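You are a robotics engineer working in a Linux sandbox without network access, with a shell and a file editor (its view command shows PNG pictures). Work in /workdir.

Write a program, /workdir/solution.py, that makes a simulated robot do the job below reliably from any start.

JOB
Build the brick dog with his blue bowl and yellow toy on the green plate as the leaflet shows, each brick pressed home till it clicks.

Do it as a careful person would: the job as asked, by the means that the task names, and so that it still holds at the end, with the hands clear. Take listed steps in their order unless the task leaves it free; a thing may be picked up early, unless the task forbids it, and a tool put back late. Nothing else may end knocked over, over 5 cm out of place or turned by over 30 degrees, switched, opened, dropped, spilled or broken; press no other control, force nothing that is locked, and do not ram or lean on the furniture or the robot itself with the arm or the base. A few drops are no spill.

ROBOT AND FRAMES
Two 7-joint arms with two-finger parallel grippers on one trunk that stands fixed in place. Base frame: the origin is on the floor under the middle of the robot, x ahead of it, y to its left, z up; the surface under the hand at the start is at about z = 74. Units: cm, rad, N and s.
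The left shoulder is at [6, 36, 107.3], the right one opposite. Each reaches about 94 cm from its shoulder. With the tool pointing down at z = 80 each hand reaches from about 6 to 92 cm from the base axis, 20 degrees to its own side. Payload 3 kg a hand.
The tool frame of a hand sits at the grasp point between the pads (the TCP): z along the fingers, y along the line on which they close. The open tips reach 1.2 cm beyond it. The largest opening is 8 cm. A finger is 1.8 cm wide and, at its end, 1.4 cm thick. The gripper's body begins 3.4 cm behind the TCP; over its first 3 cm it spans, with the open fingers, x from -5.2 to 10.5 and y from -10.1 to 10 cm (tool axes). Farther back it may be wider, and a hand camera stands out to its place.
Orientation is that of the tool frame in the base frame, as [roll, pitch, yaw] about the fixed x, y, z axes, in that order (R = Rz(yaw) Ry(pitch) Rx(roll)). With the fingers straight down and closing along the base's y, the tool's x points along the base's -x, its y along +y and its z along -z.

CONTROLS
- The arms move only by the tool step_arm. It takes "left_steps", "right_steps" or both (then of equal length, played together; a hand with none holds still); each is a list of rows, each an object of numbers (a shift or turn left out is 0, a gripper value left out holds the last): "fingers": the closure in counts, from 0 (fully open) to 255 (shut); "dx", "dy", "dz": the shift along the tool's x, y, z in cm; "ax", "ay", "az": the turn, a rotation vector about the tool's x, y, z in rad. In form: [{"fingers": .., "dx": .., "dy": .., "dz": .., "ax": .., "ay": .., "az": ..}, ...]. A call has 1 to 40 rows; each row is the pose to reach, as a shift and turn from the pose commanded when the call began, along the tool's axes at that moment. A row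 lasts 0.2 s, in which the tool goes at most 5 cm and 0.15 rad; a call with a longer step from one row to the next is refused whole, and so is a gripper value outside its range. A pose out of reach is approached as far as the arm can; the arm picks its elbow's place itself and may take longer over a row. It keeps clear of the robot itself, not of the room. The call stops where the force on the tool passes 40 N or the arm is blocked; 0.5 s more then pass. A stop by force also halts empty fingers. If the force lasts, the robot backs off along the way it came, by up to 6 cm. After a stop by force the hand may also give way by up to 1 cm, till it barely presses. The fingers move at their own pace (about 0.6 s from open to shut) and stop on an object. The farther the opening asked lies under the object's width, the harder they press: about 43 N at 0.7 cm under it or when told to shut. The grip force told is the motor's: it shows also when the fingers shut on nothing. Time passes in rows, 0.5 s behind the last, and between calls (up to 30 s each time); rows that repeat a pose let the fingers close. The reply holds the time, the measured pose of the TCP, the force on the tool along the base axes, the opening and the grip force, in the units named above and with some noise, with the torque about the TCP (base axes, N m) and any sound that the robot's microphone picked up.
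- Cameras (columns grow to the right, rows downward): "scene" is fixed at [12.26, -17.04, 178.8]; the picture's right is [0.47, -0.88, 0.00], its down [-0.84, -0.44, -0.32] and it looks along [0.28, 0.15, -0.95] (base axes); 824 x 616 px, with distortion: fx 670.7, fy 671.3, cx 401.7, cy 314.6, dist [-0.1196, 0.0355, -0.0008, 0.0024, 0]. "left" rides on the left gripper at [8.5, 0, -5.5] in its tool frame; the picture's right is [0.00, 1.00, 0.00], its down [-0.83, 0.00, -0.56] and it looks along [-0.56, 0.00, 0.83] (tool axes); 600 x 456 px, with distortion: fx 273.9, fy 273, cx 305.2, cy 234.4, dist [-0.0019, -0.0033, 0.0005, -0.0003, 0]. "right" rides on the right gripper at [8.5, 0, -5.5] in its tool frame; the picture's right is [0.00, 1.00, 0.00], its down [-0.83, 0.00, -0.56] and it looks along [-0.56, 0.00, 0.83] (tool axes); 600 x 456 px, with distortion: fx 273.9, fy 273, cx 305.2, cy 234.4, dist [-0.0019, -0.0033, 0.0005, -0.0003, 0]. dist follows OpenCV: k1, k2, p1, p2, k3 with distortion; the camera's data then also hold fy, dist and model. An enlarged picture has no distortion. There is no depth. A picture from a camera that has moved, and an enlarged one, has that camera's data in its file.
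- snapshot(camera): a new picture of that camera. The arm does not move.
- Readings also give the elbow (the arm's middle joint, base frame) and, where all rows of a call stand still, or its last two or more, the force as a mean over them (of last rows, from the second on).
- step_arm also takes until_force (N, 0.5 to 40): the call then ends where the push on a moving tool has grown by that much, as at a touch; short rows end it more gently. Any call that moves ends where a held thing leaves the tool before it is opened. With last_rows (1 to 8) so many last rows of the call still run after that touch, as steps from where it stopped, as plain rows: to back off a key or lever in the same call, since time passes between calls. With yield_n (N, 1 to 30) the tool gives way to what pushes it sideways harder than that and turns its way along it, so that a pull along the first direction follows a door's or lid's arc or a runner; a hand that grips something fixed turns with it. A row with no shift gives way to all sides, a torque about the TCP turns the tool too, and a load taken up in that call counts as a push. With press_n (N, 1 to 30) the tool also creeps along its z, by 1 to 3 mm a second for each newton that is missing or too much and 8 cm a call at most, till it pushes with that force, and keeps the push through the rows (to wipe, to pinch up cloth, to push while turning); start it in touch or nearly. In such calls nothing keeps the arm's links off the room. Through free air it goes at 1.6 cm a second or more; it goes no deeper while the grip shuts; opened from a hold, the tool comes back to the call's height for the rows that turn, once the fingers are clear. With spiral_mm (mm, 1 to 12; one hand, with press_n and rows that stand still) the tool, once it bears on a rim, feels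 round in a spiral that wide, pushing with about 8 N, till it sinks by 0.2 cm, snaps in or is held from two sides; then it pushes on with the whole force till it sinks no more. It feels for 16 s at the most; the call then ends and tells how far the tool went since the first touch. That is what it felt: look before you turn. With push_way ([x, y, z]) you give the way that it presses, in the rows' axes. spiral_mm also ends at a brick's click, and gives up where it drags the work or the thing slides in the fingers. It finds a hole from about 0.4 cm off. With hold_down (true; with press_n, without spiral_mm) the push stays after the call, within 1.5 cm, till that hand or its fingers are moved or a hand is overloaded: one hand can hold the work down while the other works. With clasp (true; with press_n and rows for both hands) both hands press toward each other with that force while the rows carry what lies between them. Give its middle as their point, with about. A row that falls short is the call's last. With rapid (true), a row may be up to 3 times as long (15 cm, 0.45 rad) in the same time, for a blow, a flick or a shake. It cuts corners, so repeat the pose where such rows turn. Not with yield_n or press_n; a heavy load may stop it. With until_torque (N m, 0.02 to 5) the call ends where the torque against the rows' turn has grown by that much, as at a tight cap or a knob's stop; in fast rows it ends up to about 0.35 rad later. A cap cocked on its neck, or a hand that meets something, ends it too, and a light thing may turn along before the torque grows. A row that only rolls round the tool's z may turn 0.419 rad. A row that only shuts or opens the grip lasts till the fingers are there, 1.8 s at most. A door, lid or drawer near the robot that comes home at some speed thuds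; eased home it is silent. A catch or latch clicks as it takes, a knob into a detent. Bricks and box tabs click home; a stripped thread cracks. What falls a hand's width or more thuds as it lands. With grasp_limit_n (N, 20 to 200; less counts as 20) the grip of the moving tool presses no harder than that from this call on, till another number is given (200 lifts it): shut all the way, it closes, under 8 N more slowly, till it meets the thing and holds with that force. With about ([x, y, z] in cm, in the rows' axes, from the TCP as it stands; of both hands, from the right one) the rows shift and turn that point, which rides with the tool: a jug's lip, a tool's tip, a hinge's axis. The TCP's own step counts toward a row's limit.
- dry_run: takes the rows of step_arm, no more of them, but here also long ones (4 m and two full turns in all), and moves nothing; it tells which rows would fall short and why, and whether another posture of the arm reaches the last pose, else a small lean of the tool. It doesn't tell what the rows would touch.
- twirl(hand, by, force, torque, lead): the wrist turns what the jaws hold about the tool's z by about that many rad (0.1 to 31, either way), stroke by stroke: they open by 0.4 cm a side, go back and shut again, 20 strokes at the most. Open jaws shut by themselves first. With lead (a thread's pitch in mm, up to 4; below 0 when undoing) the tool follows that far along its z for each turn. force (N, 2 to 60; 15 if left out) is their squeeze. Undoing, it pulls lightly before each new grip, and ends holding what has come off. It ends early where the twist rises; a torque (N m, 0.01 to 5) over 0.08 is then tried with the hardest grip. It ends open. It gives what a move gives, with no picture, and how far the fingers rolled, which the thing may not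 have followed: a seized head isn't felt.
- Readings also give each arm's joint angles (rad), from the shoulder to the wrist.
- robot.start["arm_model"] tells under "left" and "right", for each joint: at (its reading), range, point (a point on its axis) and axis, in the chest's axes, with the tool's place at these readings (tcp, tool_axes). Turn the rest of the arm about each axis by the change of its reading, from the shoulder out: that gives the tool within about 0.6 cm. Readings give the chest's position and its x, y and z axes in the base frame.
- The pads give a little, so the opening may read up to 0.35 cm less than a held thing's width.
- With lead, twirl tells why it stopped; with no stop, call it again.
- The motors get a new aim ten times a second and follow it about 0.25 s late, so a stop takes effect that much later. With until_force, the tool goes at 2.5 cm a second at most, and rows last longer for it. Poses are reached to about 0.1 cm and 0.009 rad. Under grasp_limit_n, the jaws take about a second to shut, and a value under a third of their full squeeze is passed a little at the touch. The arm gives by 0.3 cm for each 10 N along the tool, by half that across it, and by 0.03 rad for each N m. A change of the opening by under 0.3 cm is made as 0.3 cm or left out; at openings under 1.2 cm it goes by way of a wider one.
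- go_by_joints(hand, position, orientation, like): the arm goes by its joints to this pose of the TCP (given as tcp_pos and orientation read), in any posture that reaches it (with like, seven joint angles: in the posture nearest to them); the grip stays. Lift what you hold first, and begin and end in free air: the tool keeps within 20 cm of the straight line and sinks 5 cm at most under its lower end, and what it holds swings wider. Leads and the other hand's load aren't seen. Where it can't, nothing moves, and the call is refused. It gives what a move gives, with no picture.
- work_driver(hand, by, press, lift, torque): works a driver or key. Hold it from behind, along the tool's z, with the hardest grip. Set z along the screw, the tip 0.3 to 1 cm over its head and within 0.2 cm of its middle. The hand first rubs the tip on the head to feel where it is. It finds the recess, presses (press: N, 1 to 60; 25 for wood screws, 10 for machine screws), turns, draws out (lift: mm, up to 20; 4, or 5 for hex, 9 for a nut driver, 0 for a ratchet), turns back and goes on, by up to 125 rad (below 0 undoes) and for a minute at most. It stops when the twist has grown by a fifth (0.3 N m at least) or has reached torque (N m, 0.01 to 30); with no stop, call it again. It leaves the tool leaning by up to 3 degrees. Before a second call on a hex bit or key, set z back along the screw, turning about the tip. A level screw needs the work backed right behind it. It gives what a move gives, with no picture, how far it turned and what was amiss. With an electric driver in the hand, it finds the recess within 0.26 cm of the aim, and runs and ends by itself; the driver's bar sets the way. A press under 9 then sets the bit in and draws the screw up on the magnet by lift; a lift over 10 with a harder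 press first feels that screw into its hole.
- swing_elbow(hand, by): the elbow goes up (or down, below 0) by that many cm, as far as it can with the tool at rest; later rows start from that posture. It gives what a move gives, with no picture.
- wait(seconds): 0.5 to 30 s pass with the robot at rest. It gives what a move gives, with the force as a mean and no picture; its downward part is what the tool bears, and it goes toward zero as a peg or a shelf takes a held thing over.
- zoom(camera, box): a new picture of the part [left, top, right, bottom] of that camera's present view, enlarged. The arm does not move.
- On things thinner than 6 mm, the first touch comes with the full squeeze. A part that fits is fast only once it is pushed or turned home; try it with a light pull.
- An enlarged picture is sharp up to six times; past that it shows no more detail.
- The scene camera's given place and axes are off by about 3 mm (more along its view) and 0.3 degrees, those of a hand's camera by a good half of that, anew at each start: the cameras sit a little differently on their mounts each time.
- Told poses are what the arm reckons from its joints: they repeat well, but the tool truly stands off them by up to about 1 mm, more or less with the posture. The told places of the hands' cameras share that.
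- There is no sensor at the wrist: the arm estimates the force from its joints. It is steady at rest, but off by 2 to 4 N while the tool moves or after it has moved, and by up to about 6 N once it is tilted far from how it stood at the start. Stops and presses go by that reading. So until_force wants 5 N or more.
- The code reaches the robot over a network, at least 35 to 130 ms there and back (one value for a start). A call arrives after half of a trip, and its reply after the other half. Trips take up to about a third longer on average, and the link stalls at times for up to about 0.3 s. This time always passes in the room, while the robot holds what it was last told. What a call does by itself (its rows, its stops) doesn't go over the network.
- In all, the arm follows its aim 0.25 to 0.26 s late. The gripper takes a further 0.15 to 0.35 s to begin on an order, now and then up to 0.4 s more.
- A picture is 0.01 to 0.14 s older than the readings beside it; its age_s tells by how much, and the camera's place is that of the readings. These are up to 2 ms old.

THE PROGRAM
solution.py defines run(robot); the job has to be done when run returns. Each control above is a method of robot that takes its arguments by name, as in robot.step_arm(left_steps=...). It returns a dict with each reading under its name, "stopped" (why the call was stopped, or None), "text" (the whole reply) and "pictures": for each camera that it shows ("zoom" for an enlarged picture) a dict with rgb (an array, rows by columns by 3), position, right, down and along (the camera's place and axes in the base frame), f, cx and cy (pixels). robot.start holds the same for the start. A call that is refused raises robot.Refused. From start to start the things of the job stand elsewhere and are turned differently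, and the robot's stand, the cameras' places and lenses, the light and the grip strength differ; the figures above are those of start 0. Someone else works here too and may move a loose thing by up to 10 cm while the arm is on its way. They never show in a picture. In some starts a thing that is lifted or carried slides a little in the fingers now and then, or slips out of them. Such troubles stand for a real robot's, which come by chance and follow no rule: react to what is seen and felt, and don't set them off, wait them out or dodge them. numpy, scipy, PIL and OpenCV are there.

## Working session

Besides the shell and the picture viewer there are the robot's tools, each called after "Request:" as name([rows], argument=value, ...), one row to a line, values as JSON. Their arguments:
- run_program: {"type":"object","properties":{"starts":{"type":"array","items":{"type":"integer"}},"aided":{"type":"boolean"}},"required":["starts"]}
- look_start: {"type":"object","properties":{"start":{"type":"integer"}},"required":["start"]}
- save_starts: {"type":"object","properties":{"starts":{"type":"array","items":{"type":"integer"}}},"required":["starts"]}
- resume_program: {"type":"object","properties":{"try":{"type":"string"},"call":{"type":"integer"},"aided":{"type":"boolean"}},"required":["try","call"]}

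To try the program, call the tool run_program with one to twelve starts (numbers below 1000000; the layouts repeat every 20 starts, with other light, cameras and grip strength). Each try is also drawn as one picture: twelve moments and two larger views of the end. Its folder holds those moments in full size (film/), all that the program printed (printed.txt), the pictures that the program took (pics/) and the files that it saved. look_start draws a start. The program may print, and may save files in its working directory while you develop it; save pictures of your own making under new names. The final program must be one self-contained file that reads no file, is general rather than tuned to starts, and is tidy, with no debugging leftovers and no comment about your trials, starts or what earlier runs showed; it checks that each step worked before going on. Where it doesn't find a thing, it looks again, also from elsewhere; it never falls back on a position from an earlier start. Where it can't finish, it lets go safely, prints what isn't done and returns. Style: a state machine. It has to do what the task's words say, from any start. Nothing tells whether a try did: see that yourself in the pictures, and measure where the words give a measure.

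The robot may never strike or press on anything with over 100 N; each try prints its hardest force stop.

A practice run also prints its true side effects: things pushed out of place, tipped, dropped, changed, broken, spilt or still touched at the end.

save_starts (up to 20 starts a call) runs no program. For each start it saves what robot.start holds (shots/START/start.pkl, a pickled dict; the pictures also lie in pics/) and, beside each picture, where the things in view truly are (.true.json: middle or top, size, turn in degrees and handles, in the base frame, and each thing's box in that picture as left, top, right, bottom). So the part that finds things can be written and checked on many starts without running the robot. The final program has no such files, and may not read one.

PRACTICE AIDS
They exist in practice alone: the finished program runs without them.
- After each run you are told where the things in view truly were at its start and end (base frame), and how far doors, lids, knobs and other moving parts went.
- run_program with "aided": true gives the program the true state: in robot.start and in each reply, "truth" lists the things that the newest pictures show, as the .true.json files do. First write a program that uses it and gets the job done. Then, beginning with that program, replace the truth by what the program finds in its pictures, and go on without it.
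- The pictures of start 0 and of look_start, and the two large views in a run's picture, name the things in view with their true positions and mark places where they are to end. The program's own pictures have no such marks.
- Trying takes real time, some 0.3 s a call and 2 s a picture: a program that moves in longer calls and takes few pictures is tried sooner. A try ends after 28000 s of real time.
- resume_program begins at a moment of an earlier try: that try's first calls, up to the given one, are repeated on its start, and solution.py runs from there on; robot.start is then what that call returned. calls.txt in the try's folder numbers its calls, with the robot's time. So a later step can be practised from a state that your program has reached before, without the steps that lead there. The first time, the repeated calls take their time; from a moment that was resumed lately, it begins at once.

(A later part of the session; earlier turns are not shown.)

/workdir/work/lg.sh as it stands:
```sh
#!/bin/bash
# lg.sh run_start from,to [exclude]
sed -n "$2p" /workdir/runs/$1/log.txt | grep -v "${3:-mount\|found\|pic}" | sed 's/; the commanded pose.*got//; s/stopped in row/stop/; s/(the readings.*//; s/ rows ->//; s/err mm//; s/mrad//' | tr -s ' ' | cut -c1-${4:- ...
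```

```bash
cd /workdir && work/lg.sh 036_start73 595,700 "mount\|found" 170
```

```text
 440.6 l 8 [ 43.12 -15.51 86.5 ] h14 [ 0.3 -0.3 0.2] [-3 2 4] F [0.5, -0.6, 0.6] o 3.06 j0.2/-0.2/1.3 
 440.6 pic v121_9_CARRY
 440.6 model [46.25 -14.79 73.98 y13.9] mm[ 0. -0.5 -0.4] [ 0 0 -1] sup 0.80
 440.6 ALIGN 9 black 2x2 plate
 440.6 pic v122_9_ALIGN_z
 440.6 load mm[ 0.1 -0. 0.1] [-1 0 0] sup 0.79 in hand [-0. -0.01 1.34]
 442.4 l 4 [ 43.14 -15.55 83.55] h14 [ 0.1 -0.5 0.1] [-2 0 -2] F [0.0, 0.2, 0.5] o 3.06 j0.2/-0.2/1.3 
 444.0 l 5 [ 43.14 -15.55 81.55] h14 [-0.9 0.1 -0.1] [-2 0 -4] F [0.4, -0.2, 0.9] o 3.06 j0.2/-0.2/1.3 until
 444.0 pic v123_9_ALIGN_z
 444.0 load mm[ 0.1 -0.1 0.1] [0 0 0] sup 0.73 in hand [0.01 0. 1.33]
 444.0 pic v124_9_ALIGN
 444.0 model [46.25 -14.74 74.03 y14.1] mm[0.1 0.5 0.4] [ 2 -3 2] sup 0.82
 444.0 PRESS 9 black 2x2 plate
 445.7 l 3 [ 43.14 -15.52 81.17] h14 [-0.4 0.6 -0.1] [0 3 0] F [0.3, -0.4, 0.6] o 3.06 j0.2/-0.2/1.3 
 446.9 l 3 [ 43.14 -15.52 80.72] h14 [-0.2 0.2 -0.9] [2 3 0] F [0.4, -0.8, 2.1] o 3.06 j0.2/-0.2/1.3 
 449.7 l 11 [ 43.14 -15.52 80.71] h14 [ 0.2 0.5 -0.8] [ 0 3 -2] F [0.0, 0.1, -0.2] o 3.06 j0.2/-0.2/1.3 
 451.3 l 5 [ 43.02 -15.36 79.97] h14 [-0.5 -1.8 -5.1] [ 7 1 -2] F [1.4, -0.2, 8.3] o 3.06 j0.2/-0.2/1.3 click 
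 452.3 l 2 [ 43.14 -15.52 80.45] h14 [ 0.3 0. -0.3] [ 2 3 -1] F [0.0, -0.2, 0.0] o 3.06 j0.2/-0.2/1.3 
 453.3 l 1 [ 43.14 -15.52 80.45] h14 [ 0.3 0.1 -0.3] [ 0 -2 -1] F [-0.1, -0.7, 0.1] o 4.08 j0.2/-0.2/1.3 
 454.6 l 4 [ 43.12 -15.52 87.46] h14 [ 0.1 0.2 -0.5] [ 0 -1 0] F [0.5, 0.0, 0.2] o 4.08 j0.2/-0.2/1.3 
 454.6 VERIFY 9 black 2x2 plate
 454.6 pic v125_9_VERIFY
 454.6 model [46.15 -14.77 74.03 y14.1] mm[-1. -0.1 0. ] [-2 2 1] sup 0.75
 454.6 PRINT 10 of 17: the black 2x2 plate is home.
 454.6 model [46.16 -14.77 74.03 y14.1] mm[-0.9 -0.1 -0. ] [-2 2 1] sup 0.79
 454.6 CHOOSE 10 red 2x2 plate
 454.6 plan right red 2x2 plate cost 0.6 ready True cpu 0.0
 454.6 APPROACH 10 red 2x2 plate
 460.1 l 20 [ 36. 54. 108.] h-0 [ 0.7 -0.3 0.4] [-1 -2 1] F [0.6, -0.4, 0.3] o 4.08 j-0.3/-0.2/-0.4 
 462.9 r 11 [ 36.99 -45.78 82.34] h-24 [ 0.5 1. -0.2] [ 2 2 -3] F [-1.5, 0.8, 1.3] o 4.8 j0.3/0.0/0.1 
 462.9 pic v126_10_APPROACH
 462.9 pic v127_10_APPROACH_z
 462.9 + red 2x2 plate [35.34 -45.17 73.99 y66.3] 0.93 
 462.9 GRASP 10 red 2x2 plate
 464.7 r 3 [ 35.34 -45.17 78.34] h-24 [-0.3 -0.8 0.2] [ 2 2 -3] F [-1.6, -0.9, 0.8] o 4.8 j0.1/-0.4/0.4 
 466.7 r 7 [ 35.34 -45.17 75.34] h-24 [ 0.6 -0.2 0.2] [ 2 4 -3] F [-1.6, 0.3, 1.6] o 4.8 j-0.1/-0.4/0.4 until
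 468.4 r 1 [ 35.32 -45.17 75.33] h-24 [ 0.3 -0.2 0. ] [ 1 1 -3] F [-1.9, 0.3, 1.7] o 3.06 j-0.1/-0.4/0.4 pop 
 469.8 r 4 [ 35.34 -45.17 79.34] h-24 [-0.1 -0. 0.2] [ 2 4 -3] F [-1.2, -0.5, -0.9] o 3.06 j0.2/-0.3/0.3 
 469.8 pic v128_10_GRASP_z
 469.8 load mm[-0.3 -0. 0.2] [-1 1 -1] sup 0.88 in hand [-0.03 0. 1.32]
 469.8 CARRY 10 red 2x2 plate
 472.8 r 10 [ 49.23 -13.99 86.47] h14 [ 0.2 0.6 -0.8] [ 3 -1 1] F [-2.1, -0.8, 0.5] o 3.06 j0.6/-0.3/0.4 
 472.8 pic v129_10_CARRY
 472.8 model [45.99 -14.72 74.01 y13.9] mm[-1.5 0.8 -0.2] [ 0 1 -3] sup 0.83
 472.8 model [42.89 -15.49 74.01 y-166.1] mm[1. 0.8 0.1] [ 1 0 -2] sup 0.70
 472.8 model [47.55 -14.34 74.01 y13.9] mm[-8.1 -0.8 0.1] [ 0 0 -2] sup 0.66
 472.8 ALIGN 10 red 2x2 plate
 472.8 pic v130_10_ALIGN_z
 472.8 load mm[ 0.1 -0. 0.1] [-1 1 -1] sup 0.92 in hand [-0.02 -0. 1.32]
 475.3 r 4 [ 49.08 -13.95 83.54] h14 [ 0.5 -0.5 0.1] [ 1 -4 -2] F [0.3, -1.1, 0.8] o 3.06 j0.5/-0.4/0.5 
 476.9 r 5 [ 49.08 -13.95 81.54] h14 [-0.6 -0.2 0. ] [ 1 -4 0] F [-1.3, -0.3, 0.4] o 3.06 j0.5/-0.4/0.5 until
 476.9 pic v131_10_ALIGN_z
 476.9 load mm[0.1 0. 0. ] [0 1 0] sup 0.90 in hand [-0.01 -0. 1.32]
 476.9 pic v132_10_ALIGN
 476.9 model [45.98 -14.72 74.00 y13.8] mm[-0.1 0. -0.1] [ 1 0 -1] sup 0.85
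 476.9 PRESS 10 red 2x2 plate
 478.7 r 4 [ 49.08 -13.96 81.14] h14 [-0.7 0.1 -0.2] [ 2 -4 -3] F [-0.8, -0.7, 1.8] o 3.06 j0.5/-0.4/0.5 
 479.9 r 3 [ 49.08 -13.96 80.69] h14 [-0.5 -0.3 -0.8] [ 2 -4 -1] F [-2.3, -1.0, 4.2] o 3.06 j0.5/-0.5/0.6 
 482.7 r 11 [ 49.08 -13.96 80.67] h14 [-0.8 -0.4 -0.9] [ 2 -4 -1] F [-2.2, -1.5, 4.0] o 3.06 j0.5/-0.5/0.6 
 484.1 r 4 [ 48.94 -14.03 80.13] h14 [-1.7 -0.2 -3.3] [ 2 -9 0] F [0.4, 0.4, 8.8] o 3.06 j0.5/-0.5/0.6 
 485.2 r 3 [ 48.94 -14.03 79.83] h14 [-1.8 -0.2 -6. ] [ 0 -5 -1] F [-2.1, -1.9, 15.9] o 3.06 j0.5/-0.5/0.6 click 
 486.2 r 2 [ 49.08 -13.96 80.4 ] h14 [-0.3 -0.6 -0.3] [ 0 -4 -1] F [-2.4, -0.8, 4.8] o 3.06 j0.5/-0.5/0.6 
 487.4 r 1 [ 49.08 -13.96 80.4 ] h14 [-0.5 -0.7 0.8] [ 0 -4 -1] F [-2.2, 0.4, 1.3] o 4.08 j0.5/-0.5/0.6 
 488.8 r 4 [ 49.11 -13.98 87.37] h14 [ 0.5 0.5 -0.1] [-1 4 -1] F [-1.4, -0.2, -0.2] o 4.08 j0.6/-0.2/0.4 
 488.8 VERIFY 10 red 2x2 plate
 488.8 pic v133_10_VERIFY
 488.8 model [46.04 -14.81 74.00 y13.8] mm[ 0.3 -1. -0. ] [-1 0 0] sup 0.78
 488.8 PRINT 11 of 17: the red 2x2 plate is home.
 488.8 model [46.03 -14.81 74.00 y13.8] mm[ 0.3 -1. -0. ] [-2 0 0] sup 0.82
 488.8 model [47.59 -14.43 74.00 y13.8] mm[-4.7 -0.7 -0. ] [-1 1 -4] sup 0.61
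 488.8 model [42.93 -15.58 74.00 y-166.2] mm[ 1.2 0.6 -0. ] [ 0 0 -4] sup 0.65
 488.8 CHOOSE 11 brown 1x2 brick
 488.8 plan right brown 1x2 brick cost 0.3 ready True cpu 0.0
 488.8 APPROACH 11 brown 1x2 brick
 494.2 r 17 [41.15 -1.37 82.86] h133 [ 0.4 0.2 -0.5] [-2 0 -3] F [0.6, -1.5, 0.1] o 4.77 j0.9/-0.8/-1.0 
 494.2 pic v134_11_APPROACH
 494.2 pic v135_11_APPROACH_z
 494.2 + brown 1x2 brick [40.85 -1.43 74.00 y133.6] 0.88 
 494.2 GRASP 11 brown 1x2 brick
 496.6 r 3 [40.85 -1.43 78.86] h134 [-0.2 -0. 0. ] [-2 -1 3] F [-2.3, -1.2, 1.2] o 4.77 j0.8/-0.9/-0.9 
 498.6 r 7 [40.85 -1.43 75.86] h134 [ 0.3 -0.1 0.1] [-2 -1 3] F [-0.9, -0.8, 0.7] o 4.77 j0.7/-1.0/-0.9 until
 499.8 r 1 [40.86 -1.43 75.86] h134 [ 0.2 -0. -0. ] [-1 0 2] F [-0.9, -0.8, 0.9] o 3.09 j0.7/-1.0/-0.9 
 501.2 r 4 [40.85 -1.43 79.86] h134 [0.1 0.2 0.6] [-2 0 5] F [-1.5, -0.4, -0.4] o 3.09 j0.8/-0.9/-0.9 
 501.2 pic v136_11_GRASP_z
 501.2 load mm[0.4 0. 0.2] [0 0 0] sup 0.88 in hand [-0.04 0. 1.84]
 501.2 CARRY 11 brown 1x2 brick
 504.0 r 9 [ 39.08 -16.52 86.96] h-166 [ 0.2 -0. 0.5] [ 5 -3 1] F [-2.3, 0.3, -0.9] o 3.09 j1.6/-0.8/-2.3 
 504.0 pic v137_11_CARRY
 504.0 model [46.05 -14.77 74.00 y13.9] mm[0.2 0.3 0. ] [2 0 1] sup 0.83
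 504.0 ALIGN 11 brown 1x2 brick
 504.0 pic v138_11_ALIGN_z
 504.0 load mm[-0.1 -0. 0.1] [0 0 0] sup 0.91 in hand [-0.03 -0.01 1.83]
```

```bash
cd /workdir && cat src/i_job.py
```

```text
# ---------------------------------------------------------------- the job

class State(Enum):
    SURVEY = auto()
    CALIBRATE = auto()
    TAKE_STOCK = auto()
    CHOOSE = auto()
    SEARCH = auto()
    RECOVER = auto()
    SCAN = auto()
    APPROACH = auto()
    GRASP = auto()
    CARRY = auto()
    HAND_OVER = auto()
    SET_DOWN = auto()
    ALIGN = auto()
    PRESS = auto()
    RESEAT = auto()
    FIRM_UP = auto()
    VERIFY = auto()
    FINISH = auto()
    GIVE_UP = auto()
    DONE = auto()


class SceneChanged(Exception):
    """The plate or the leaflet is not where it was."""


# What the reckoning raises when a picture holds nothing that it can work with.
UNREADABLE = (ValueError, IndexError, ZeroDivisionError, cv2.error)
# Where the left hand surveys the table from, as x, y, z and heading; the right hand stands opposite.
OUTER_VIEWS = ((36, 54, 108, 0.0), (42, 50, 110, -0.5), (34, 58, 106, 0.3))
INNER_VIEWS = ((36, 18, 108, 0.0), (41, 22, 112, 0.3), (33, 24, 106, -0.35))
PATIENCE = 70
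HARDEST = 33.0
# How far, along the camera's way, the tries to press a part home stand off the measured seat.
DITHER = (0.0, 0.0, 0.09, -0.09)


class Job:
    def __init__(self, robot):
        self.robot = robot
        self.arms = [Arm(robot, side) for side in SHOULDERS]
        self.room = Room()
        self.arm = self.thing = self.grasp_plan = self.quarter = None
        # The kind of part that has fallen, the tool poses that did not work out, and the steps to press on again.
        self.lost, self.refused, self.loose = None, [], []
        self.tries = Counter()
        self.calibrated, self.trouble = False, ""

    def run(self):
        state = State.SURVEY
        while state is not State.DONE:
            self.tries["states"] += 1
            if self.tries["states"] == PATIENCE:
                state = self.fail("too many tries")
            state = self.attend(state)

    def attend(self, state):
        try:
            return getattr(self, state.name.lower())()
        except (SceneChanged, self.robot.Refused, *UNREADABLE):
            return State.DONE if state is State.GIVE_UP else State.SURVEY
        except LoadLost as loss:
            self.lost = loss.args[0]
            print(f"The {name_of(self.lost)} has slipped out of the fingers.")
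            return State.DONE if state is State.GIVE_UP else State.RECOVER
        except Stuck as trouble:
            return State.DONE if state is State.GIVE_UP else self.fail(str(trouble))

    def fail(self, trouble):
        self.trouble = trouble
        return State.GIVE_UP

    @property
    def step(self):
        return STEPS[self.room.built]

    # ---- looking

    def tints(self, arm, points=None):
        view = arm.block_hand(arm.view(points))
        self.room.block_surroundings(view)
        return Tints(view, arm.table_tint)

    def look(self, arm, kind=None):
        """Brings the map up to date with all that the hand's camera shows."""
        tints = self.tints(arm)
        if self.tries["survey"] < 2 and has_moved(tints, self.room.model, self.room.built):
            self.follow_model(arm, tints)
        for patch, scale in self.room.unexplained(tints):
            lump = lump_of(tints.view, patch)
            if patch.sum() > 150 * scale ** 2 or self.room.inset(lump.centre) < 1.0:
                continue
            if tints.view.shows_whole(patch):
                self.examine(arm, lump, kind)
            else:
                self.room.add(lump)

    def examine(self, arm, thing, kind):
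        """What an enlarged picture shows in the thing's place. A part of the given kind is looked for in any tilt."""
        room = self.room
        margin = 1.8
        if kind and not thing.placed:
            margin += max(0, size_of(kind).max() - np.ptp(thing.outline, axis=0).max())
        tints = self.tints(arm, np.concatenate([thing.outline + shift for shift in margin * circle(4)]))
        wanted = tints.view.silhouette(thing.outline) > 0
        found = room.read(tints, wanted)
        there = best_of([part for part in found if np.linalg.norm((part.centre - thing.centre)[:2]) < 2.5], 0)
        plain = there and there.upright and there.score > CERTAIN and not room.on_model(there)
        if kind and not (plain and (there.kind == kind or room.surplus(there.kind) <= 0)):
            suspects = [thing, *(part for part in found if part is there or part.score < CERTAIN)]
            fallen = room.fallen(tints, kind, wanted, suspects)
            if fallen and (there is None or fallen.score > there.score + 0.04):
                room.things = [other for other in room.things if other not in suspects]
                room.add(fallen)
                return [fallen]
        return found

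    def follow_model(self, arm, tints):
        """Finds the model anew in the hand's present view, enlarged if it is far off."""
        room = self.room
        outline = model_shape(room.built).outline
        fit = find_model(tints, room.built, room.model)
        if fit is not None and tints.view.scale_at(fit.pose[:3, 3]) < 11:
            tints = self.tints(arm, apply(fit.pose, outline * 1.15))
            fit = find_model(tints, room.built, fit.pose) or fit
        if fit is None:
            raise SceneChanged
        shown = tints.view.shows(tints.view.project(apply(fit.pose, outline))).mean()
        if distance(fit.pose, room.model) > 1 and shown < 0.55:
            raise SceneChanged
        room.model = fit.pose

    def measure_load(self, view=None):
        """Finds out how the part sits in the fingers. Tells whether the picture shows that plainly."""
        arm = self.arm
        view = view or arm.close_up()
        fit = fit_load(view, arm.load)
        if fit.support > 0.5:
            arm.load = arm.load._replace(pose=inverse(view.tool) @ fit.pose)
        if fit.support > 0.75 and arm.load.ready:
            arm.learn_camera(fit.pose, shifted(fit.pose, -arm.load.pose[1, 3] * view.tool[:3, 1]))
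            view.pose = view.tool @ arm.mount
        return fit.support > 0.5

    def sight(self):
        """Measures the part and the model in the same pictures. Tells whether both are where they were thought."""
        arm, room = self.arm, self.room
        close = arm.view_of_load()
        if not self.measure_load(close) or not arm.load.ready:
            return False
        fit = fit_model([arm.block_hand(view) for view in (close, arm.view())], room.built, room.model, 0.2)
        if fit.support < 0.45:
            return False
        before, room.model = room.model, fit.pose
        return distance(before, room.model) < 0.45

    def sight_model(self, arm, heading):
        """The model's fit as the hand's camera sees it from close by, looking along the heading."""
        room, way = self.room, np.array([np.cos(heading), np.sin(heading), 0])
        inward = np.r_[arm.shoulder - room.model[:2, 3], 0]
        inward *= max(0, 1 - 68 / np.linalg.norm(inward))
        self.hover(arm, arm.with_elbow_room(hand_pose(room.model[:3, 3] + inward - 2 * way + [0, 0, 11], heading)))
        self.follow_model(arm, self.tints(arm))
        view = arm.block_hand(arm.view(apply(room.model, model_shape(room.built).outline * 1.1)))
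        return fit_freely(view, room.built, room.model)

    # ---- moving

    def lookout(self, arm, views, round_=0):
        x, y, z, heading = views[round_ % len(views)]
        side = np.sign(arm.shoulder[1])
        return hand_pose((x, side * y, z), side * heading)

    def hover(self, arm, tool, opening=None):
        """Takes the hand to that pose, or as far over it as it takes to be clear of everything."""
        points = hand_points(opening) if opening else arm.points()
        lack = -Relief(self.room, tool[:3, 3], self.room.built).gaps(apply(tool, points), 1.2).min()
        return arm.travel(raised(tool, max(0, lack + 0.5)), self.room, opening)

    def is_refused(self, arm, tool):
        return any(arm is other and np.abs(offset(pose, tool) * np.repeat((0.1, 1), 3)).max() < 0.12
                   for other, pose in self.refused)

    def park(self, arm):
        """Takes the hand to its own side of the table, and unwinds the arm if need be. Tells whether it got there."""
        pose, wound_up = self.lookout(arm, OUTER_VIEWS), arm.wound_up
        if distance(arm.aim, pose) > 1 and not arm.travel(pose, self.room):
            arm.go(raised(arm.with_elbow_room(arm.aim), max(0, TABLE + 20 - arm.aim[2, 3])))
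        if wound_up or arm.wound_up:
            arm.unwind(pose)
        return distance(arm.aim, pose) < 3

    def stand_at(self, views, round_):
        for arm in sorted(self.arms, key=lambda arm: arm is not self.arm):
            if arm.wound_up:
                self.park(arm)
            if not arm.travel(self.lookout(arm, views, round_), self.room) and not self.park(arm):
                raise Stuck(f"the {arm.side} arm is stuck")

    def take_over(self, arm):
        """Gives the table to one arm; the other waits at its side."""
        for other in sorted(self.arms, key=lambda other: other is not self.arm):
            if other is not arm and not self.park(other):
                raise Stuck(f"the {other.side} arm is stuck")
        self.arm = arm
        if arm and arm.hindered:
            self.park(arm)

    def let_go(self, spare):
        arm = self.arm
        arm.set_fingers(min(8.0, arm.opening + 0.13 + spare))
        arm.load = None

    def lift_off(self):
        """Lifts the load off the model. Where the model comes along, both are set back."""
        arm, room, start = self.arm, self.room, self.arm.aim
        arm.go(raised(start, 0.8), 0.3)
        if not has_risen(arm.block_hand(arm.view_of_load()), room.model, room.built, 0.8):
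            arm.go(raised(start, 4.0), 1.4)
            fit = find_model(self.tints(arm), room.built, room.model)
            if fit and fit.support > 0.45:
                return True
        arm.feel(start, 0.3)
        return False

    # ---- states

    def survey(self):
        """Finds the table, the leaflet and the plate from four places."""
        room, round_ = self.room, self.tries["survey"]
        self.tries["survey"] += 1
        if round_ > 4:
            return self.fail("looking over the table again has not helped")
        all_tints = []
        for views in (OUTER_VIEWS, INNER_VIEWS):
            self.stand_at(views, round_)
            for arm in self.arms:
                all_tints.append(Tints(arm.block_hand(arm.view())))
                arm.table_tint = all_tints[-1].table_tint
        plan = Plan(all_tints)
        room.table, leaflet = plan.table(), plan.leaflet()
        room.leaflet = room.leaflet if leaflet is None else leaflet
        for tints in all_tints:
            room.block_surroundings(tints.view)
        by_green = sorted((Tints(tints.view) for tints in all_tints), key=lambda tints: -tints.of("green").sum())
        fit = find_model(by_green[0], room.built) or find_model(by_green[1], room.built)
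        if fit is None or room.leaflet is None and round_ < 2:
            return State.SURVEY
        room.model = fit.pose
        return State.TAKE_STOCK if self.calibrated else State.CALIBRATE

    def calibrate(self):
        """Finds how the cameras sit: from opposite sides the plate is seen off its place by as much either way."""
        room = self.room
        self.tries["calibrate"] += 1
        self.calibrated = self.tries["calibrate"] > 1
        for arm in sorted(self.arms, key=lambda arm: arm is self.builder()):
            self.take_over(arm)
            bearing = arm.bearing(room.model[:3, 3])
            first, second = (self.sight_model(arm, bearing + turn) for turn in (np.pi / 2, -np.pi / 2))
            if distance(first.pose, second.pose) < 1.5 and abs(first.pose[2, 3] - second.pose[2, 3]) < 0.3:
                true = flat_pose(*(first.pose + second.pose)[:2, 3] / 2, TABLE, yaw_of(second.pose))
                room.model = arm.learn_camera(second.pose, true, 1.0)
        self.calibrated = True
        return State.TAKE_STOCK

    def take_stock(self):
        """Finds the loose parts."""
        for views in (INNER_VIEWS, OUTER_VIEWS):
            self.stand_at(views, self.tries["survey"] - 1)
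            for arm in self.arms:
                self.look(arm)
        return State.CARRY if self.arm and self.arm.load else State.CHOOSE

    def choose(self):
        """Picks the part for the next step, or first one that is in the way or that the growing dog would shut in."""
        room = self.room
        if room.built == len(STEPS):
            return State.FINISH
        wanted = [thing for thing in room.things if thing.kind == self.step.kind]
        in_the_way = [thing for thing in room.things if thing.kind and room.on_model(thing)]
        for things in (in_the_way, self.shut_in(), wanted):
            plans = [(self.best_grasp(thing), thing) for thing in things if thing.placed]
            costs = [plan.cost + 0.02 * distance(thing.pose, room.model) if plan else np.inf for plan, thing in plans]
            if min(costs, default=np.inf) < np.inf:
                self.grasp_plan, self.thing = plans[np.argmin(costs)]
                return State.APPROACH
        return State.SEARCH

    def shut_in(self):
        """The parts that are easy to take now but will not be once the next part is on the model."""
        room = self.room
        for thing in room.things:
            later = [count for count in range(room.built + 1, len(STEPS)) if STEPS[count].kind == thing.kind]
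            if thing.upright and later and thing.kind != self.step.kind and distance(thing.pose, room.model) < 22:
                now, soon, then = (min((grasp.cost for grasp in grasps(room, self.arms, thing, count, 0)), default=99)
                                   for count in (room.built, room.built + 1, later[-1]))
                if then > 5 and soon > max(now + 1, 2.5):
                    yield thing

    def best_grasp(self, thing):
        best = None
        for variety in (0, 1, 2) if thing.upright else (2,):
            found = []
            for grasp in grasps(self.room, self.arms, thing, self.room.built, variety, self.is_refused):
                relay = grasp.load.ready and thing.kind == self.step.kind and not self.can_seat(grasp.arm, grasp.load)
                turn = abs(grasp.arm.wrist_turn(grasp.tool) - grasp.arm.wrist_turn(grasp.arm.aim))
                more = DETOUR * relay + 0.15 * turn + 0.3 * (grasp.arm is not self.arm)
                found.append(grasp._replace(cost=grasp.cost + more))
            best = min(found, key=lambda grasp: grasp.cost, default=None)
            if best and (best.cost < 5 or variety):
                break
        return best

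    def can_seat(self, arm, load):
        ways = seatings(self.room, arm, load)
        return bool(ways) and (ways[0][0] < 3.5 or arm is self.builder())

    def builder(self):
        """The arm that gets at the plate best."""
        return min(self.arms, key=lambda arm: abs(np.linalg.norm(self.room.model[:2, 3] - arm.shoulder) - 48))
< truncated lines 325-377 >
..."""Looks for a fallen part on and round the model, from one side after another."""
        room, turn = self.room, (1, 3, 0, 2)[self.tries["scan"]] * np.pi / 2
        self.tries["scan"] += 1
        known = room.surplus(self.lost)
        if self.look_from([hand_pose((*room.model[:2, 3], TABLE + 17), yaw_of(room.model) + turn)]):
            tints = self.tints(self.arm, apply(room.model, model_shape(room.built).outline * 1.3))
            room.model = fit_model([tints.view], room.built, room.model, 0.3).pose
            part = room.fallen(tints, self.lost, tints.filled, [thing for thing in room.things if not thing.placed])
            if part and not any(thing.placed and distance(thing.pose, part.pose) < 2 for thing in room.things):
                room.add(part)
                part.inspected = False
                return State.CHOOSE
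        return State.CHOOSE if room.surplus(self.lost) > known or self.tries["scan"] == 4 else State.SCAN

    def approach(self):
        """Brings the hand over the part and looks at it closely."""
        plan, thing = self.grasp_plan, self.thing
        self.take_over(plan.arm)
        if plan.arm.wound_up and distance(plan.arm.aim, plan.tool) > 12:
            self.park(plan.arm)
        above = hand_pose(plan.tool[:3, 3] + [0, 0, HOVER], heading_of(plan.tool))
        if not self.hover(plan.arm, plan.arm.with_elbow_room(above), plan.opening):
            self.refused.append((plan.arm, plan.tool))
            return State.CHOOSE
        self.look(plan.arm)
        if thing in self.room.things and self.room.hidden_share(thing, (plan.arm.tool @ plan.arm.mount)[:3, 3]) > 0.35:
            return State.GRASP
        found = [part for part in self.examine(plan.arm, thing, thing.kind) if part.kind == thing.kind and part.placed]
        if not found:
            if thing in self.room.things:
                self.room.things.remove(thing)
            self.refused.append((plan.arm, plan.tool))
            self.lost = thing.kind
            return State.RECOVER if self.room.surplus(thing.kind) < 0 else State.CHOOSE
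        self.thing = min(found, key=lambda part: distance(part.pose, thing.pose))
        self.thing.inspected = True
        self.grasp_plan = self.best_grasp(self.thing)
        if self.grasp_plan is None:
            return State.CHOOSE
        near = self.grasp_plan.arm is plan.arm and distance(plan.tool, self.grasp_plan.tool) < 1.5
        if near and abs(wrap(heading_of(self.grasp_plan.tool) - heading_of(plan.tool))) < 0.35:
            return State.GRASP
        self.tries["approach"] += 1
        return State.GRASP if self.tries["approach"] % 3 == 0 else State.APPROACH

    def grasp(self):
        """Goes down on the part, takes it and makes sure that it came along."""
        plan, room = self.grasp_plan, self.room
        arm, closing = plan.arm, plan.tool[:3, 1]
        over = shifted(plan.tool, 3 * ([0, 0, 1] - closing[2] * closing))
        top = raised(over, HOVER - 4)
        self.take_over(arm)
        there = distance(arm.aim, top) < 2.5 and np.linalg.norm(offset(arm.aim, top)[3:]) < 0.35
        if not (there or self.hover(arm, top, plan.opening)) or not arm.reaches([over, plan.tool]):
            self.refused.append((arm, plan.tool))
            return State.CHOOSE
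        arm.play(line(arm.aim, top) + line(top, over, 1.5), plan.opening)
        arm.feel(plan.tool)
        if distance(arm.tool, plan.tool) < 0.3:
            arm.set_fingers(0.0)
        squared = plan.load._replace(pose=squared_up(plan.load.pose))
        if not squared.width - 0.45 < arm.opening < plan.load.width + 0.1:
            return self.draw_back(over, top)
        room.things.remove(self.thing)
        arm.load = squared if arm.opening < squared.width else plan.load
        if not room.on_model(self.thing):
            arm.go(raised(over, 1.0), 1.4)
        elif not self.lift_off():
            seat = apply(room.model, seat_of(self.step))
            if self.thing.kind == self.step.kind and np.linalg.norm(self.thing.pose[:3, 3] - seat) < 0.8:
                return self.release(False)
            arm.load = None
            room.add(self.thing)
            self.refused.append((arm, plan.tool))
            return self.draw_back(over, top)
        view = arm.close_up()
        if not self.measure_load(view):
            return State.SET_DOWN
        arm.load = arm.load._replace(kind=kind_seen(Tints(view, arm.table_tint), arm.load))
        return State.CARRY

    def draw_back(self, over, top):
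        """Leaves the part where it is, to look at it again."""
        arm, plan = self.arm, self.grasp_plan
        arm.set_fingers(plan.opening)
        arm.play(line(arm.aim, over, 1.5) + line(over, top))
        self.tries["missed"] += 1
        if self.tries["missed"] > 1:
            self.refused.append((arm, plan.tool))
        if self.thing.upright and not self.room.on_model(self.thing):
            return State.APPROACH
        self.thing.score, self.thing.inspected = 0.0, False
        return State.SEARCH

    def carry(self):
        """Takes the part over its seat, unless it cannot go straight onto the model."""
        arm, room = self.arm, self.room
        self.take_over(arm)
        if arm.load.upside_down:
            return State.HAND_OVER
        if arm.load.kind != self.step.kind or not arm.load.ready or not self.can_seat(arm, arm.load):
            return State.SET_DOWN
        self.quarter = seatings(room, arm, arm.load)[0][1]
        if not arm.travel(raised(self.seated(), 6.0), room):
            self.tries["carry"] += 1
            return State.CARRY if self.tries["carry"] % 2 else State.SET_DOWN
        before = room.model
        self.follow_model(arm, self.tints(arm))
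        if distance(before, room.model) > 1.5 or abs(wrap(yaw_of(before) - yaw_of(room.model))) > 0.2:
            self.look(arm)
            return State.CARRY
        room.model = arm.learn_camera(room.model, levelled(room.model))
        return State.ALIGN

    def seated(self):
        """The tool's pose with the part on its seat."""
        return seat_pose(self.room.model, self.step, self.quarter) @ inverse(self.arm.load.pose)

    def hand_over(self):
        """Turns a part over: the other hand takes it from the side of its studs."""
        giver, taker = sorted(self.arms, key=lambda arm: arm is not self.arm)
        ways = handovers(giver, taker)
        if not ways:
            return State.SET_DOWN
        give, plan = ways[0]
        held = inverse(give @ giver.load.pose) @ plan.tool
        waiting = moved(plan.tool, (0, 0, -APART, 0, 0, 0))
        for arm, tool, opening in ((giver, give, None), (taker, waiting, plan.opening)):
            arm.travel(hanging(arm, tool), self.room, opening)
            if not arm.reaches(line(arm.aim, tool)[-40:]) or not arm.go(tool):
                self.hang_down()
                return State.SET_DOWN
        self.measure_load()
        take = giver.tool @ giver.load.pose @ held
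        taker.go(moved(take, (0, 0, -3, 0, 0, 0)), 1.5)
        if taker.feel(take):
            taker.set_fingers(0.0)
        if abs(taker.opening - plan.load.width) < 0.45:
            self.let_go(1.6)
            self.arm, taker.load = taker, plan.load
        else:
            taker.set_fingers(plan.opening)
        self.hang_down()
        return State.CARRY if self.arm is taker and self.measure_load() else State.SET_DOWN

    def hang_down(self):
        """Draws back the hands that point at each other, the empty one first, and points them down again."""
        for arm in sorted(self.arms, key=lambda arm: arm.load is not None):
            if arm.aim[2, 2] > -0.6:
                back = moved(arm.aim, (0, 0, -APART, 0, 0, 0))
                down = hand_pose(hanging(arm, back)[:3, 3], heading_of(hanging(arm, back)))
                arm.play(line(arm.aim, back, 1.5) + line(back, down) + [down])

    def set_down(self):
        """Puts the part on a free spot of the table, as upright as it can."""
        arm, room = self.arm, self.room
        self.take_over(arm)
        tool = free_spot(room, arm, self.builder(), self.is_refused)
        if tool is None:
            return self.fail("no free spot on the table")
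        if not arm.travel(raised(tool, 5.0), room) or not arm.reaches([tool]):
            self.refused.append((arm, tool))
            return State.SET_DOWN
        self.look(arm)
        self.measure_load()
        spot = free_spot(room, arm, self.builder(), self.is_refused)
        if spot is None or distance(spot, tool) > 1.5 or np.linalg.norm(offset(spot, tool)[3:]) > 0.3:
            return State.SET_DOWN
        arm.go(raised(spot, 2.8))
        arm.feel(raised(spot, 0.05))
        pose = arm.tool @ arm.load.pose
        room.add(part_at(arm.load.kind, levelled(pose) if arm.load.rights_itself else pose))
        self.let_go(1.6)
        arm.go(raised(arm.aim, HOVER), 2.4)
        return State.CHOOSE

    def align(self):
        """Holds the part just over the studs and measures it against the model."""
        arm, room = self.arm, self.room
        self.tries["align"] += 1
        if not self.measure_load() or not arm.load.ready or self.tries["align"] % 5 == 0:
            return State.SET_DOWN
        goal = shifted(self.seated(), 0.3 * room.model[:3, :3] @ sidestep(room.built) + [0, 0, 1.1])
        if arm.aim[2, 3] > goal[2, 3] + 2.5:
            arm.go(raised(goal, 2.0), 1.2)
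        if not arm.feel(goal) or not self.sight():
            return State.CARRY if self.lift_off() else self.release(False)
        if arm.height_over(self.seated()) < 0.7:
            arm.go(raised(arm.aim, 1.0))
            return State.ALIGN
        return State.PRESS

    def press(self):
        """Sets the part on its studs and presses it home."""
        arm = self.arm
        seated = moved(self.seated(), (DITHER[self.tries["press"] % len(DITHER)], 0, 0, 0, 0, 0))
        self.tries["press"] += 1
        arm.sounds = ""
        arm.go(raised(seated, 0.7), 0.2)
        arm.circle_lightly(seated)
        height = self.press_home(seated, self.room.built, arm.height_over(seated))
        if "pop" in arm.sounds and self.room.built == NOSE:
            self.loose = [SNOUT]
        if "click" in arm.sounds and height < 0.2:
            return self.release(True)
        return State.RESEAT

    def press_home(self, home, count, height):
        """Presses down on that step's part from a touch at that height, no harder than its studs call for.

        Gives the height at which the part is left.
        """
        arm = self.arm
        force, stalls = 2.5 + 3.0 * len(studs_under(count)), 0
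        while stalls < 2 and "pop" not in arm.sounds and not ("click" in arm.sounds and height < 0.2):
            arm.bear_down(home, min(HARDEST, 1.25 * force) if stalls and count != NOSE else force, height)
            before, height = height, arm.height_over(home)
            stalls += before - height < 0.06 or height < -0.3
        arm.play([raised(home, height - 0.03)] * 2, pushing=True)
        return height

    def release(self, clicked):
        """Leaves the part on its seat. Unless it has clicked and nothing has popped, it is to be pressed on again."""
        self.let_go(RELEASE)
        self.arm.go(raised(self.arm.aim, HOVER), 2.4)
        if self.loose or not clicked or "pop" in self.arm.sounds:
            self.loose.append(self.room.built)
        return State.FIRM_UP if self.loose else State.VERIFY

    def reseat(self):
        """The part stands on the studs. That tells its height, and with it the picture tells its place exactly."""
        arm = self.arm
        worn_out = self.tries["press"] % len(DITHER) == 0
        if not self.loose and self.sight():
            height = arm.height_over(self.seated())
            if height < 0.17:
                return self.release(False)
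            if not worn_out:
                if abs(height - STUD_HEIGHT) < 0.2:
                    ray = arm.load.pose[:3, 3] - arm.mount[:3, 3]
                    error = ray * (height - STUD_HEIGHT) / ray[2]
                    arm.load = arm.load._replace(pose=shifted(arm.load.pose, 0.8 * error))
                arm.go(raised(arm.aim, 0.5), 0.25)
                return State.PRESS
        if not self.lift_off():
            return self.release(False)
        return State.FIRM_UP if self.loose else State.SET_DOWN if worn_out else State.CARRY

    def firm_up(self):
        """Presses on a part that has not clicked or has come loose: with the load, or else with the shut fingertips."""
        arm, room, count = self.arm, self.room, self.loose.pop(0)
        top = studs_under(count).mean(0) + [0, 0, STEPS[count].kind.height + STUD_HEIGHT]
        if arm.load:
            home = room.model @ flat_pose(*top, self.quarter * np.pi / 2) @ inverse(arm.load.pose)
        else:
            home = hand_pose(apply(room.model, top + [0, 0, FINGERTIP]), heading_of(arm.aim))
        arm.sounds = ""
        arm.go(raised(home, HOVER - 2), opening=None if arm.load else 0.0)
        arm.go(raised(home, 1.0), 1.0)
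        height = self.press_home(home, count, STUD_HEIGHT)
        if "pop" in arm.sounds and count == NOSE:
            self.loose = [SNOUT]
        arm.go(raised(home, HOVER - 2), 2.4)
        if self.loose or arm.load:
            return State.FIRM_UP if self.loose else State.CARRY
        arm.set_fingers(2 * PITCH + RELEASE)
        if count == room.built and height > 0.25 and "click" not in arm.sounds:
            self.lost = self.step.kind
            return State.RECOVER
        return State.VERIFY

    def verify(self):
        """Makes sure that the part has stayed on its seat."""
        arm, room = self.arm, self.room
        tints = self.tints(arm)
        if presence(tints.view, fit_model([tints.view], room.built, room.model, 0.3).pose, room.built) < -0.05:
            self.lost = self.step.kind
            print(f"The {name_of(self.lost)} has not stayed on.")
            return State.RECOVER
        print(f"{room.built + 1} of {len(STEPS)}: the {name_of(self.step.kind)} is home.")
        room.built += 1
        self.tries.clear()
        self.refused.clear()
        self.follow_model(arm, tints)
        return State.CHOOSE

    def finish(self):
        self.take_over(None)
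        print("The dog, his bowl and his toy are built.")
        return State.DONE

    def give_up(self):
        print(f"Not done, since {self.trouble}. Still to go on: "
              + ", ".join(name_of(step.kind) for step in STEPS[self.room.built:]) + ".")
        arm = self.arm
        for _ in range(3):
            if arm and arm.load:
                self.attend(State.SET_DOWN)
        if arm and arm.load:
            arm.feel(raised(arm.aim, TABLE - arm.aim[2, 3]))
            self.let_go(RELEASE)
            arm.go(raised(arm.aim, HOVER))
        self.take_over(None)
        return State.DONE


def run(robot):
    Job(robot).run()
```

```bash
cd /workdir && ls runs/036_start73 | grep -v "^v" | head; grep -n "46[678]\.[0-9]" runs/036_start73/calls.txt | cut -c1-300 | head; cat src/g_arm.py | sed -n 1,330p
```

```text
calls.txt
film
film.png
log.txt
pics
printed.txt
solution.py
355:355 466.7 s step_arm
356:356 468.4 s step_arm
# ---------------------------------------------------------------- the arms

SHOULDERS = {"left": np.array([6.0, 36.0]), "right": np.array([6.0, -36.0])}
WRIST_MIDDLE = {"left": -0.8, "right": 0.8}
WRIST_RANGE, WRIST_HEIGHT = 2.7, 20.7
ROW_SHIFT, ROW_TURN = 3.8, 0.135
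# The arm's stiffness in N/cm times its reach in cm, and how far it swerves outward for each cm that it gives.
STIFFNESS, SWERVE = 1120.0, 0.25
TOUCH = 9.0
# Nearer to the shoulder than this, a hand at the shoulder's height forces the elbow aside.
ELBOW_ROOM = 32.5


class LoadLost(Exception):
    """The part is no longer in the fingers."""


class Stuck(Exception):
    """An arm does not get out of the other's way."""


def line(start, goal, step=ROW_SHIFT):
    """The poses of a straight move, one for each row."""
    change = offset(start, goal)
    count = int(np.ceil(max(np.linalg.norm(change[:3]) / step, np.linalg.norm(change[3:]) / ROW_TURN, 1e-6)))
    return [moved(start, change * (index + 1) / count) for index in range(count)]


class Arm:
    """One arm with its gripper and its camera."""

    def __init__(self, robot, side):
        self.robot, self.side, self.shoulder = robot, side, SHOULDERS[side]
        self.reply = robot.start
        # The pose last commanded, which rows count from, and the variance of what is known of its position.
        self.aim, self.doubt = self.tool, 0.05 ** 2
        self.load = self.table_tint = None
        self.sounds, self.hindered = "", False
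        picture = robot.start["pictures"][side]
        self.mount = inverse(self.tool) @ camera_pose(picture)
        self.lens = View(picture, self.mount)

    @property
    def tool(self):
        turn = Rotation.from_euler("xyz", self.reply[f"{self.side}_orientation"]).as_rotvec()
        return pose_of(self.reply[f"{self.side}_tcp_pos"], turn)

    @property
    def opening(self):
        return self.reply[f"{self.side}_opening"]

    @property
    def wound_up(self):
        """Whether it has met the end of a joint, or its hand is empty and the elbow has swung far round."""
        return self.hindered or not self.load and abs(self.reply[f"{self.side}_joint angles"][2]) > 0.9

    def height_over(self, pose):
        return self.tool[2, 3] - pose[2, 3]

    def points(self):
        """Points all over the hand and what it holds, in the tool's frame."""
        points = hand_points(self.opening)
        if self.load:
            points = np.r_[points, apply(self.load.pose, part_points(self.load.kind))]
        return points

    # ---- reach

    def bearing(self, place):
        return np.arctan2(place[..., 1] - self.shoulder[1], place[..., 0] - self.shoulder[0])

    def wrist_turn(self, tool):
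        """How far the last joint stands from the middle of its range."""
        return wrap(heading_of(tool) - self.bearing(tool[:3, 3] - WRIST_HEIGHT * tool[:3, 2]) - WRIST_MIDDLE[self.side])

    def strain(self, tool):
        """A cost for how near the pose lies to the arm's limits; infinite beyond them."""
        radius = np.linalg.norm((tool[:3, 3] - WRIST_HEIGHT * tool[:3, 2])[:2] - self.shoulder)
        turn = abs(self.wrist_turn(tool))
        if not 25.5 < radius < 79 or turn > WRIST_RANGE:
            return np.inf
        cramped = max(0, 36 - radius) * max(0, abs(wrap(self.wrist_turn(tool) + WRIST_MIDDLE[self.side])) - 2.0)
        return 0.7 * max(0, 31 - radius) + 0.5 * max(0, radius - 68) + 3 * max(0, turn - 2.3) + 0.4 * cramped

    def with_elbow_room(self, tool):
        outward = tool[:2, 3] - self.shoulder
        return shifted(tool, (*(outward * max(0, ELBOW_ROOM / np.linalg.norm(outward) - 1)), 0))

    def reaches(self, poses):
        return "fall short" not in self.robot.dry_run(**{f"{self.side}_steps": self._rows(poses)})["text"]

    # ---- moves

    def _rows(self, poses, opening=None):
        rows = [dict(zip(("dx", "dy", "dz", "ax", "ay", "az"), map(float, offset(self.aim, pose)))) for pose in poses]
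        if opening is not None:
            for row in rows:
                row["fingers"] = round(255 * (1 - opening / 8))
        return rows

    def play(self, poses, opening=None, pushing=False, **options):
        """Goes through the poses, one to a row. Tells whether it got to the last."""
        for first in range(0, len(poses), 20):
            part = poses[first:first + 20]
            self.reply = self.robot.step_arm(**{f"{self.side}_steps": self._rows(part, opening)}, **options)
            self.sounds += str(self.reply.get("heard") or "")
            self.doubt += (0.003 * distance(self.aim, part[-1])) ** 2 + 0.008 ** 2
            self.aim = part[-1]
            error = offset(self.aim, self.tool)
            astray = not pushing and (np.linalg.norm(error[:3]) > 0.8 or np.linalg.norm(error[3:]) > 0.05)
            failed = self.reply["stopped"] or astray
            if failed:
                self.aim, self.doubt = self.tool, 0.05 ** 2
            if self.load and opening is None:
                self._check_grip()
            if failed:
                return False
            if not pushing:
                gain = self.doubt / (self.doubt + 0.03 ** 2)
                self.aim = moved(self.aim, error * np.repeat((gain, 0.2), 3))
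                self.doubt *= 1 - gain
        return True

    def _check_grip(self):
        if "left the tool" in str(self.reply["stopped"]) and self.opening > 0.5:
            self.reply = self.robot.wait(seconds=1.0)
        if self.opening <= 0.5:
            kind, self.load = self.load.kind, None
            raise LoadLost(kind)

    def go(self, goal, step=ROW_SHIFT, opening=None):
        return self.play(line(self.aim, goal, step) + [goal], opening)

    def feel(self, goal, step=0.45):
        """Goes straight to the goal, slowly, and stops at a touch."""
        return self.play(line(self.aim, goal, step), until_force=TOUCH)

    def circle_lightly(self, home):
        """Rests the load on the studs and moves it round a little, so that it finds its way onto them."""
        self.play([raised(home, height) for height in (0.5, 0.25, 0.25)], pushing=True)
        light = raised(home, self.height_over(home) - 0.1)
        ring = [shifted(light, 0.14 * spoke) for spoke in circle(8)]
        self.play(ring + ring[:1] + [light] * 2, pushing=True)

    def bear_down(self, home, force, height):
        """Pushes straight down with about that force, from a touch so high over the pose."""
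        outward = home[:2, 3] - self.shoulder
        reach = np.linalg.norm(outward)
        first, last = self.aim[2, 3] - home[2, 3], height - force * reach / STIFFNESS
        poses = [shifted(home, (*(-SWERVE * max(0, min(height, 0.35) - level) * outward / reach), level))
                 for level in np.linspace(first, last, int(abs(first - last) / 0.2) + 2)[1:]]
        self.play(poses + poses[-1:], pushing=True)

    def set_fingers(self, opening):
        self.play([self.aim], opening)

    def travel(self, goal, room, opening=None):
        """Goes to the goal over whatever is in the way."""
        routes = [self._route(goal, room, bow) for bow in ((0, 9, 18) if room.leaflet is not None else (0,))]
        self.hindered = not self.play(min(routes, key=len), opening)
        return not self.hindered

    def unwind(self, goal):
        """Goes to the goal by the joints, into a posture like the one that the arm began in, if there is a way."""
        orientation = Rotation.from_matrix(goal[:3, :3]).as_euler("xyz").tolist()
        with suppress(self.robot.Refused):
            self.reply = self.robot.go_by_joints(hand=self.side, position=goal[:3, 3].tolist(), orientation=orientation,
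                                                 like=list(self.robot.start[f"{self.side}_joint angles"]))
        self.aim, self.doubt, self.hindered = self.tool, 0.05 ** 2, False
        if self.load:
            self._check_grip()

    def _route(self, goal, room, bow):
        """The rows of a way that bows away from the leaflet by so much and rises as far as it has to."""
        start = self.aim
        shares = np.linspace(0, 1, 48)
        places = start[:2, 3] + np.outer(shares, goal[:2, 3] - start[:2, 3])
        if bow:
            places -= bow * np.outer(np.minimum(1, 4 * np.minimum(shares, 1 - shares)), room.leaflet[:2, 0])
            shares = np.clip(2 * shares - 0.5, 0, 1)
        radii = np.linalg.norm(places - self.shoulder, axis=1, keepdims=True)
        places = self.shoulder + (places - self.shoulder) * np.maximum(1, min(31, radii[0, 0], radii[-1, 0]) / radii)
        bearings = self.bearing(places)
        turn = wrap(heading_of(goal) - bearings[-1] - WRIST_MIDDLE[self.side])
        turn -= wrap(heading_of(start) - bearings[0] - WRIST_MIDDLE[self.side])
        headings = heading_of(start) + bearings - bearings[0] + shares * turn
        first, last = (pose_of(turn=(0, 0, -heading_of(pose))) @ shifted(pose, -pose[:3, 3]) for pose in (start, goal))
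        poses = [flat_pose(*place, 0, heading) @ moved(first, share * offset(first, last))
                 for place, heading, share in zip(places, headings, shares)]
        relief, points = Relief(room, places, room.built if room.model is not None else None), self.points()
        needed = np.array([1.2 - relief.gaps(apply(pose, points), 1.6).min() for pose in poses])
        needed = np.maximum(needed, min(start[2, 3], goal[2, 3]))
        needed[0], needed[-1] = max(needed[0], start[2, 3]), max(needed[-1], goal[2, 3])
        lengths = np.array([max(distance(a, b) / ROW_SHIFT, np.linalg.norm(offset(a, b)[3:]) / ROW_TURN)
                            for a, b in zip(poses, poses[1:])])
        marks = np.r_[0, np.cumsum(lengths)]
        heights = (needed - 0.6 * ROW_SHIFT * np.abs(marks[:, None] - marks)).max(1)
        poses = [raised(pose, height) for pose, height in zip(poses, heights)]
        rows = line(start, poses[0]) + [poses[0]] if heights[0] > start[2, 3] + 0.5 else []
        for mark in np.linspace(0, marks[-1], int(np.ceil(marks[-1] + 1e-6)) + 1)[1:]:
            index = min(np.searchsorted(marks, mark, "right") - 1, len(lengths) - 1)
            share = (mark - marks[index]) / max(lengths[index], 1e-9)
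            pose = moved(poses[index], share * offset(poses[index], poses[index + 1]))
            rows += line(rows[-1] if rows else start, pose, 4.8)
        return rows + ([poses[-1]] + line(poses[-1], goal) if heights[-1] > goal[2, 3] + 0.01 else []) + [goal]

    # ---- pictures

    def view(self, points=None):
        """A new picture, enlarged round the points if any are given."""
        if points is None:
            picture = self.robot.snapshot(camera=self.side)["pictures"][self.side]
        else:
            picture = self.robot.zoom(camera=self.side, box=self._box_round(points))["pictures"]["zoom"]
        view = View(picture, self.tool @ self.mount)
        view.tool = self.tool
        return view

    def close_up(self):
        """An enlarged picture of the load alone, wherever it has slid."""
        return self.view(apply(self.tool, np.r_[self.load.outline, self.load.outline + [0, 0, 0.8]]))

    def view_of_load(self):
        """An enlarged picture of the load and of what lies round it."""
        part = apply(self.tool, self.load.outline)
        return self.view(np.concatenate([part + shift for shift in 1.5 * circle(4)]))

    def _box_round(self, points):
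        self.lens.pose = self.tool @ self.mount
        size = self.lens.size
        pixels = np.clip(self.lens.project(points), 0, size)
        low, high = pixels.min(0), pixels.max(0)
        half = size / 2 * np.clip(((high - low + 30) / size).max(), 0.2, 1)
        middle = np.clip((low + high) / 2, half, size - half)
        return [int(round(value)) for value in (*(middle - half), *(middle + half))]

    def block_hand(self, view):
        """Masks out the hand and what it holds."""
        for box in finger_boxes(self.opening):
            view.block(apply(view.tool, box))
        if self.load:
            view.block(apply(view.tool, self.load.outline), int(0.15 * view.scale_at(view.tool[:3, 3])) + 1)
        return view

    def learn_camera(self, seen, true, share=0.5):
        """Where a thing is seen off its true pose, the camera sits off its place: this takes out a share of that.

        Gives the pose in which the thing is seen now.
        """
        before, camera = self.mount, self.tool @ self.mount
        self.mount = moved(before, share * offset(camera, true @ inverse(seen) @ camera))
        if self.load:
            self.load = self.load._replace(pose=self.mount @ inverse(before) @ self.load.pose)
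        return self.tool @ self.mount @ inverse(camera) @ seen
```

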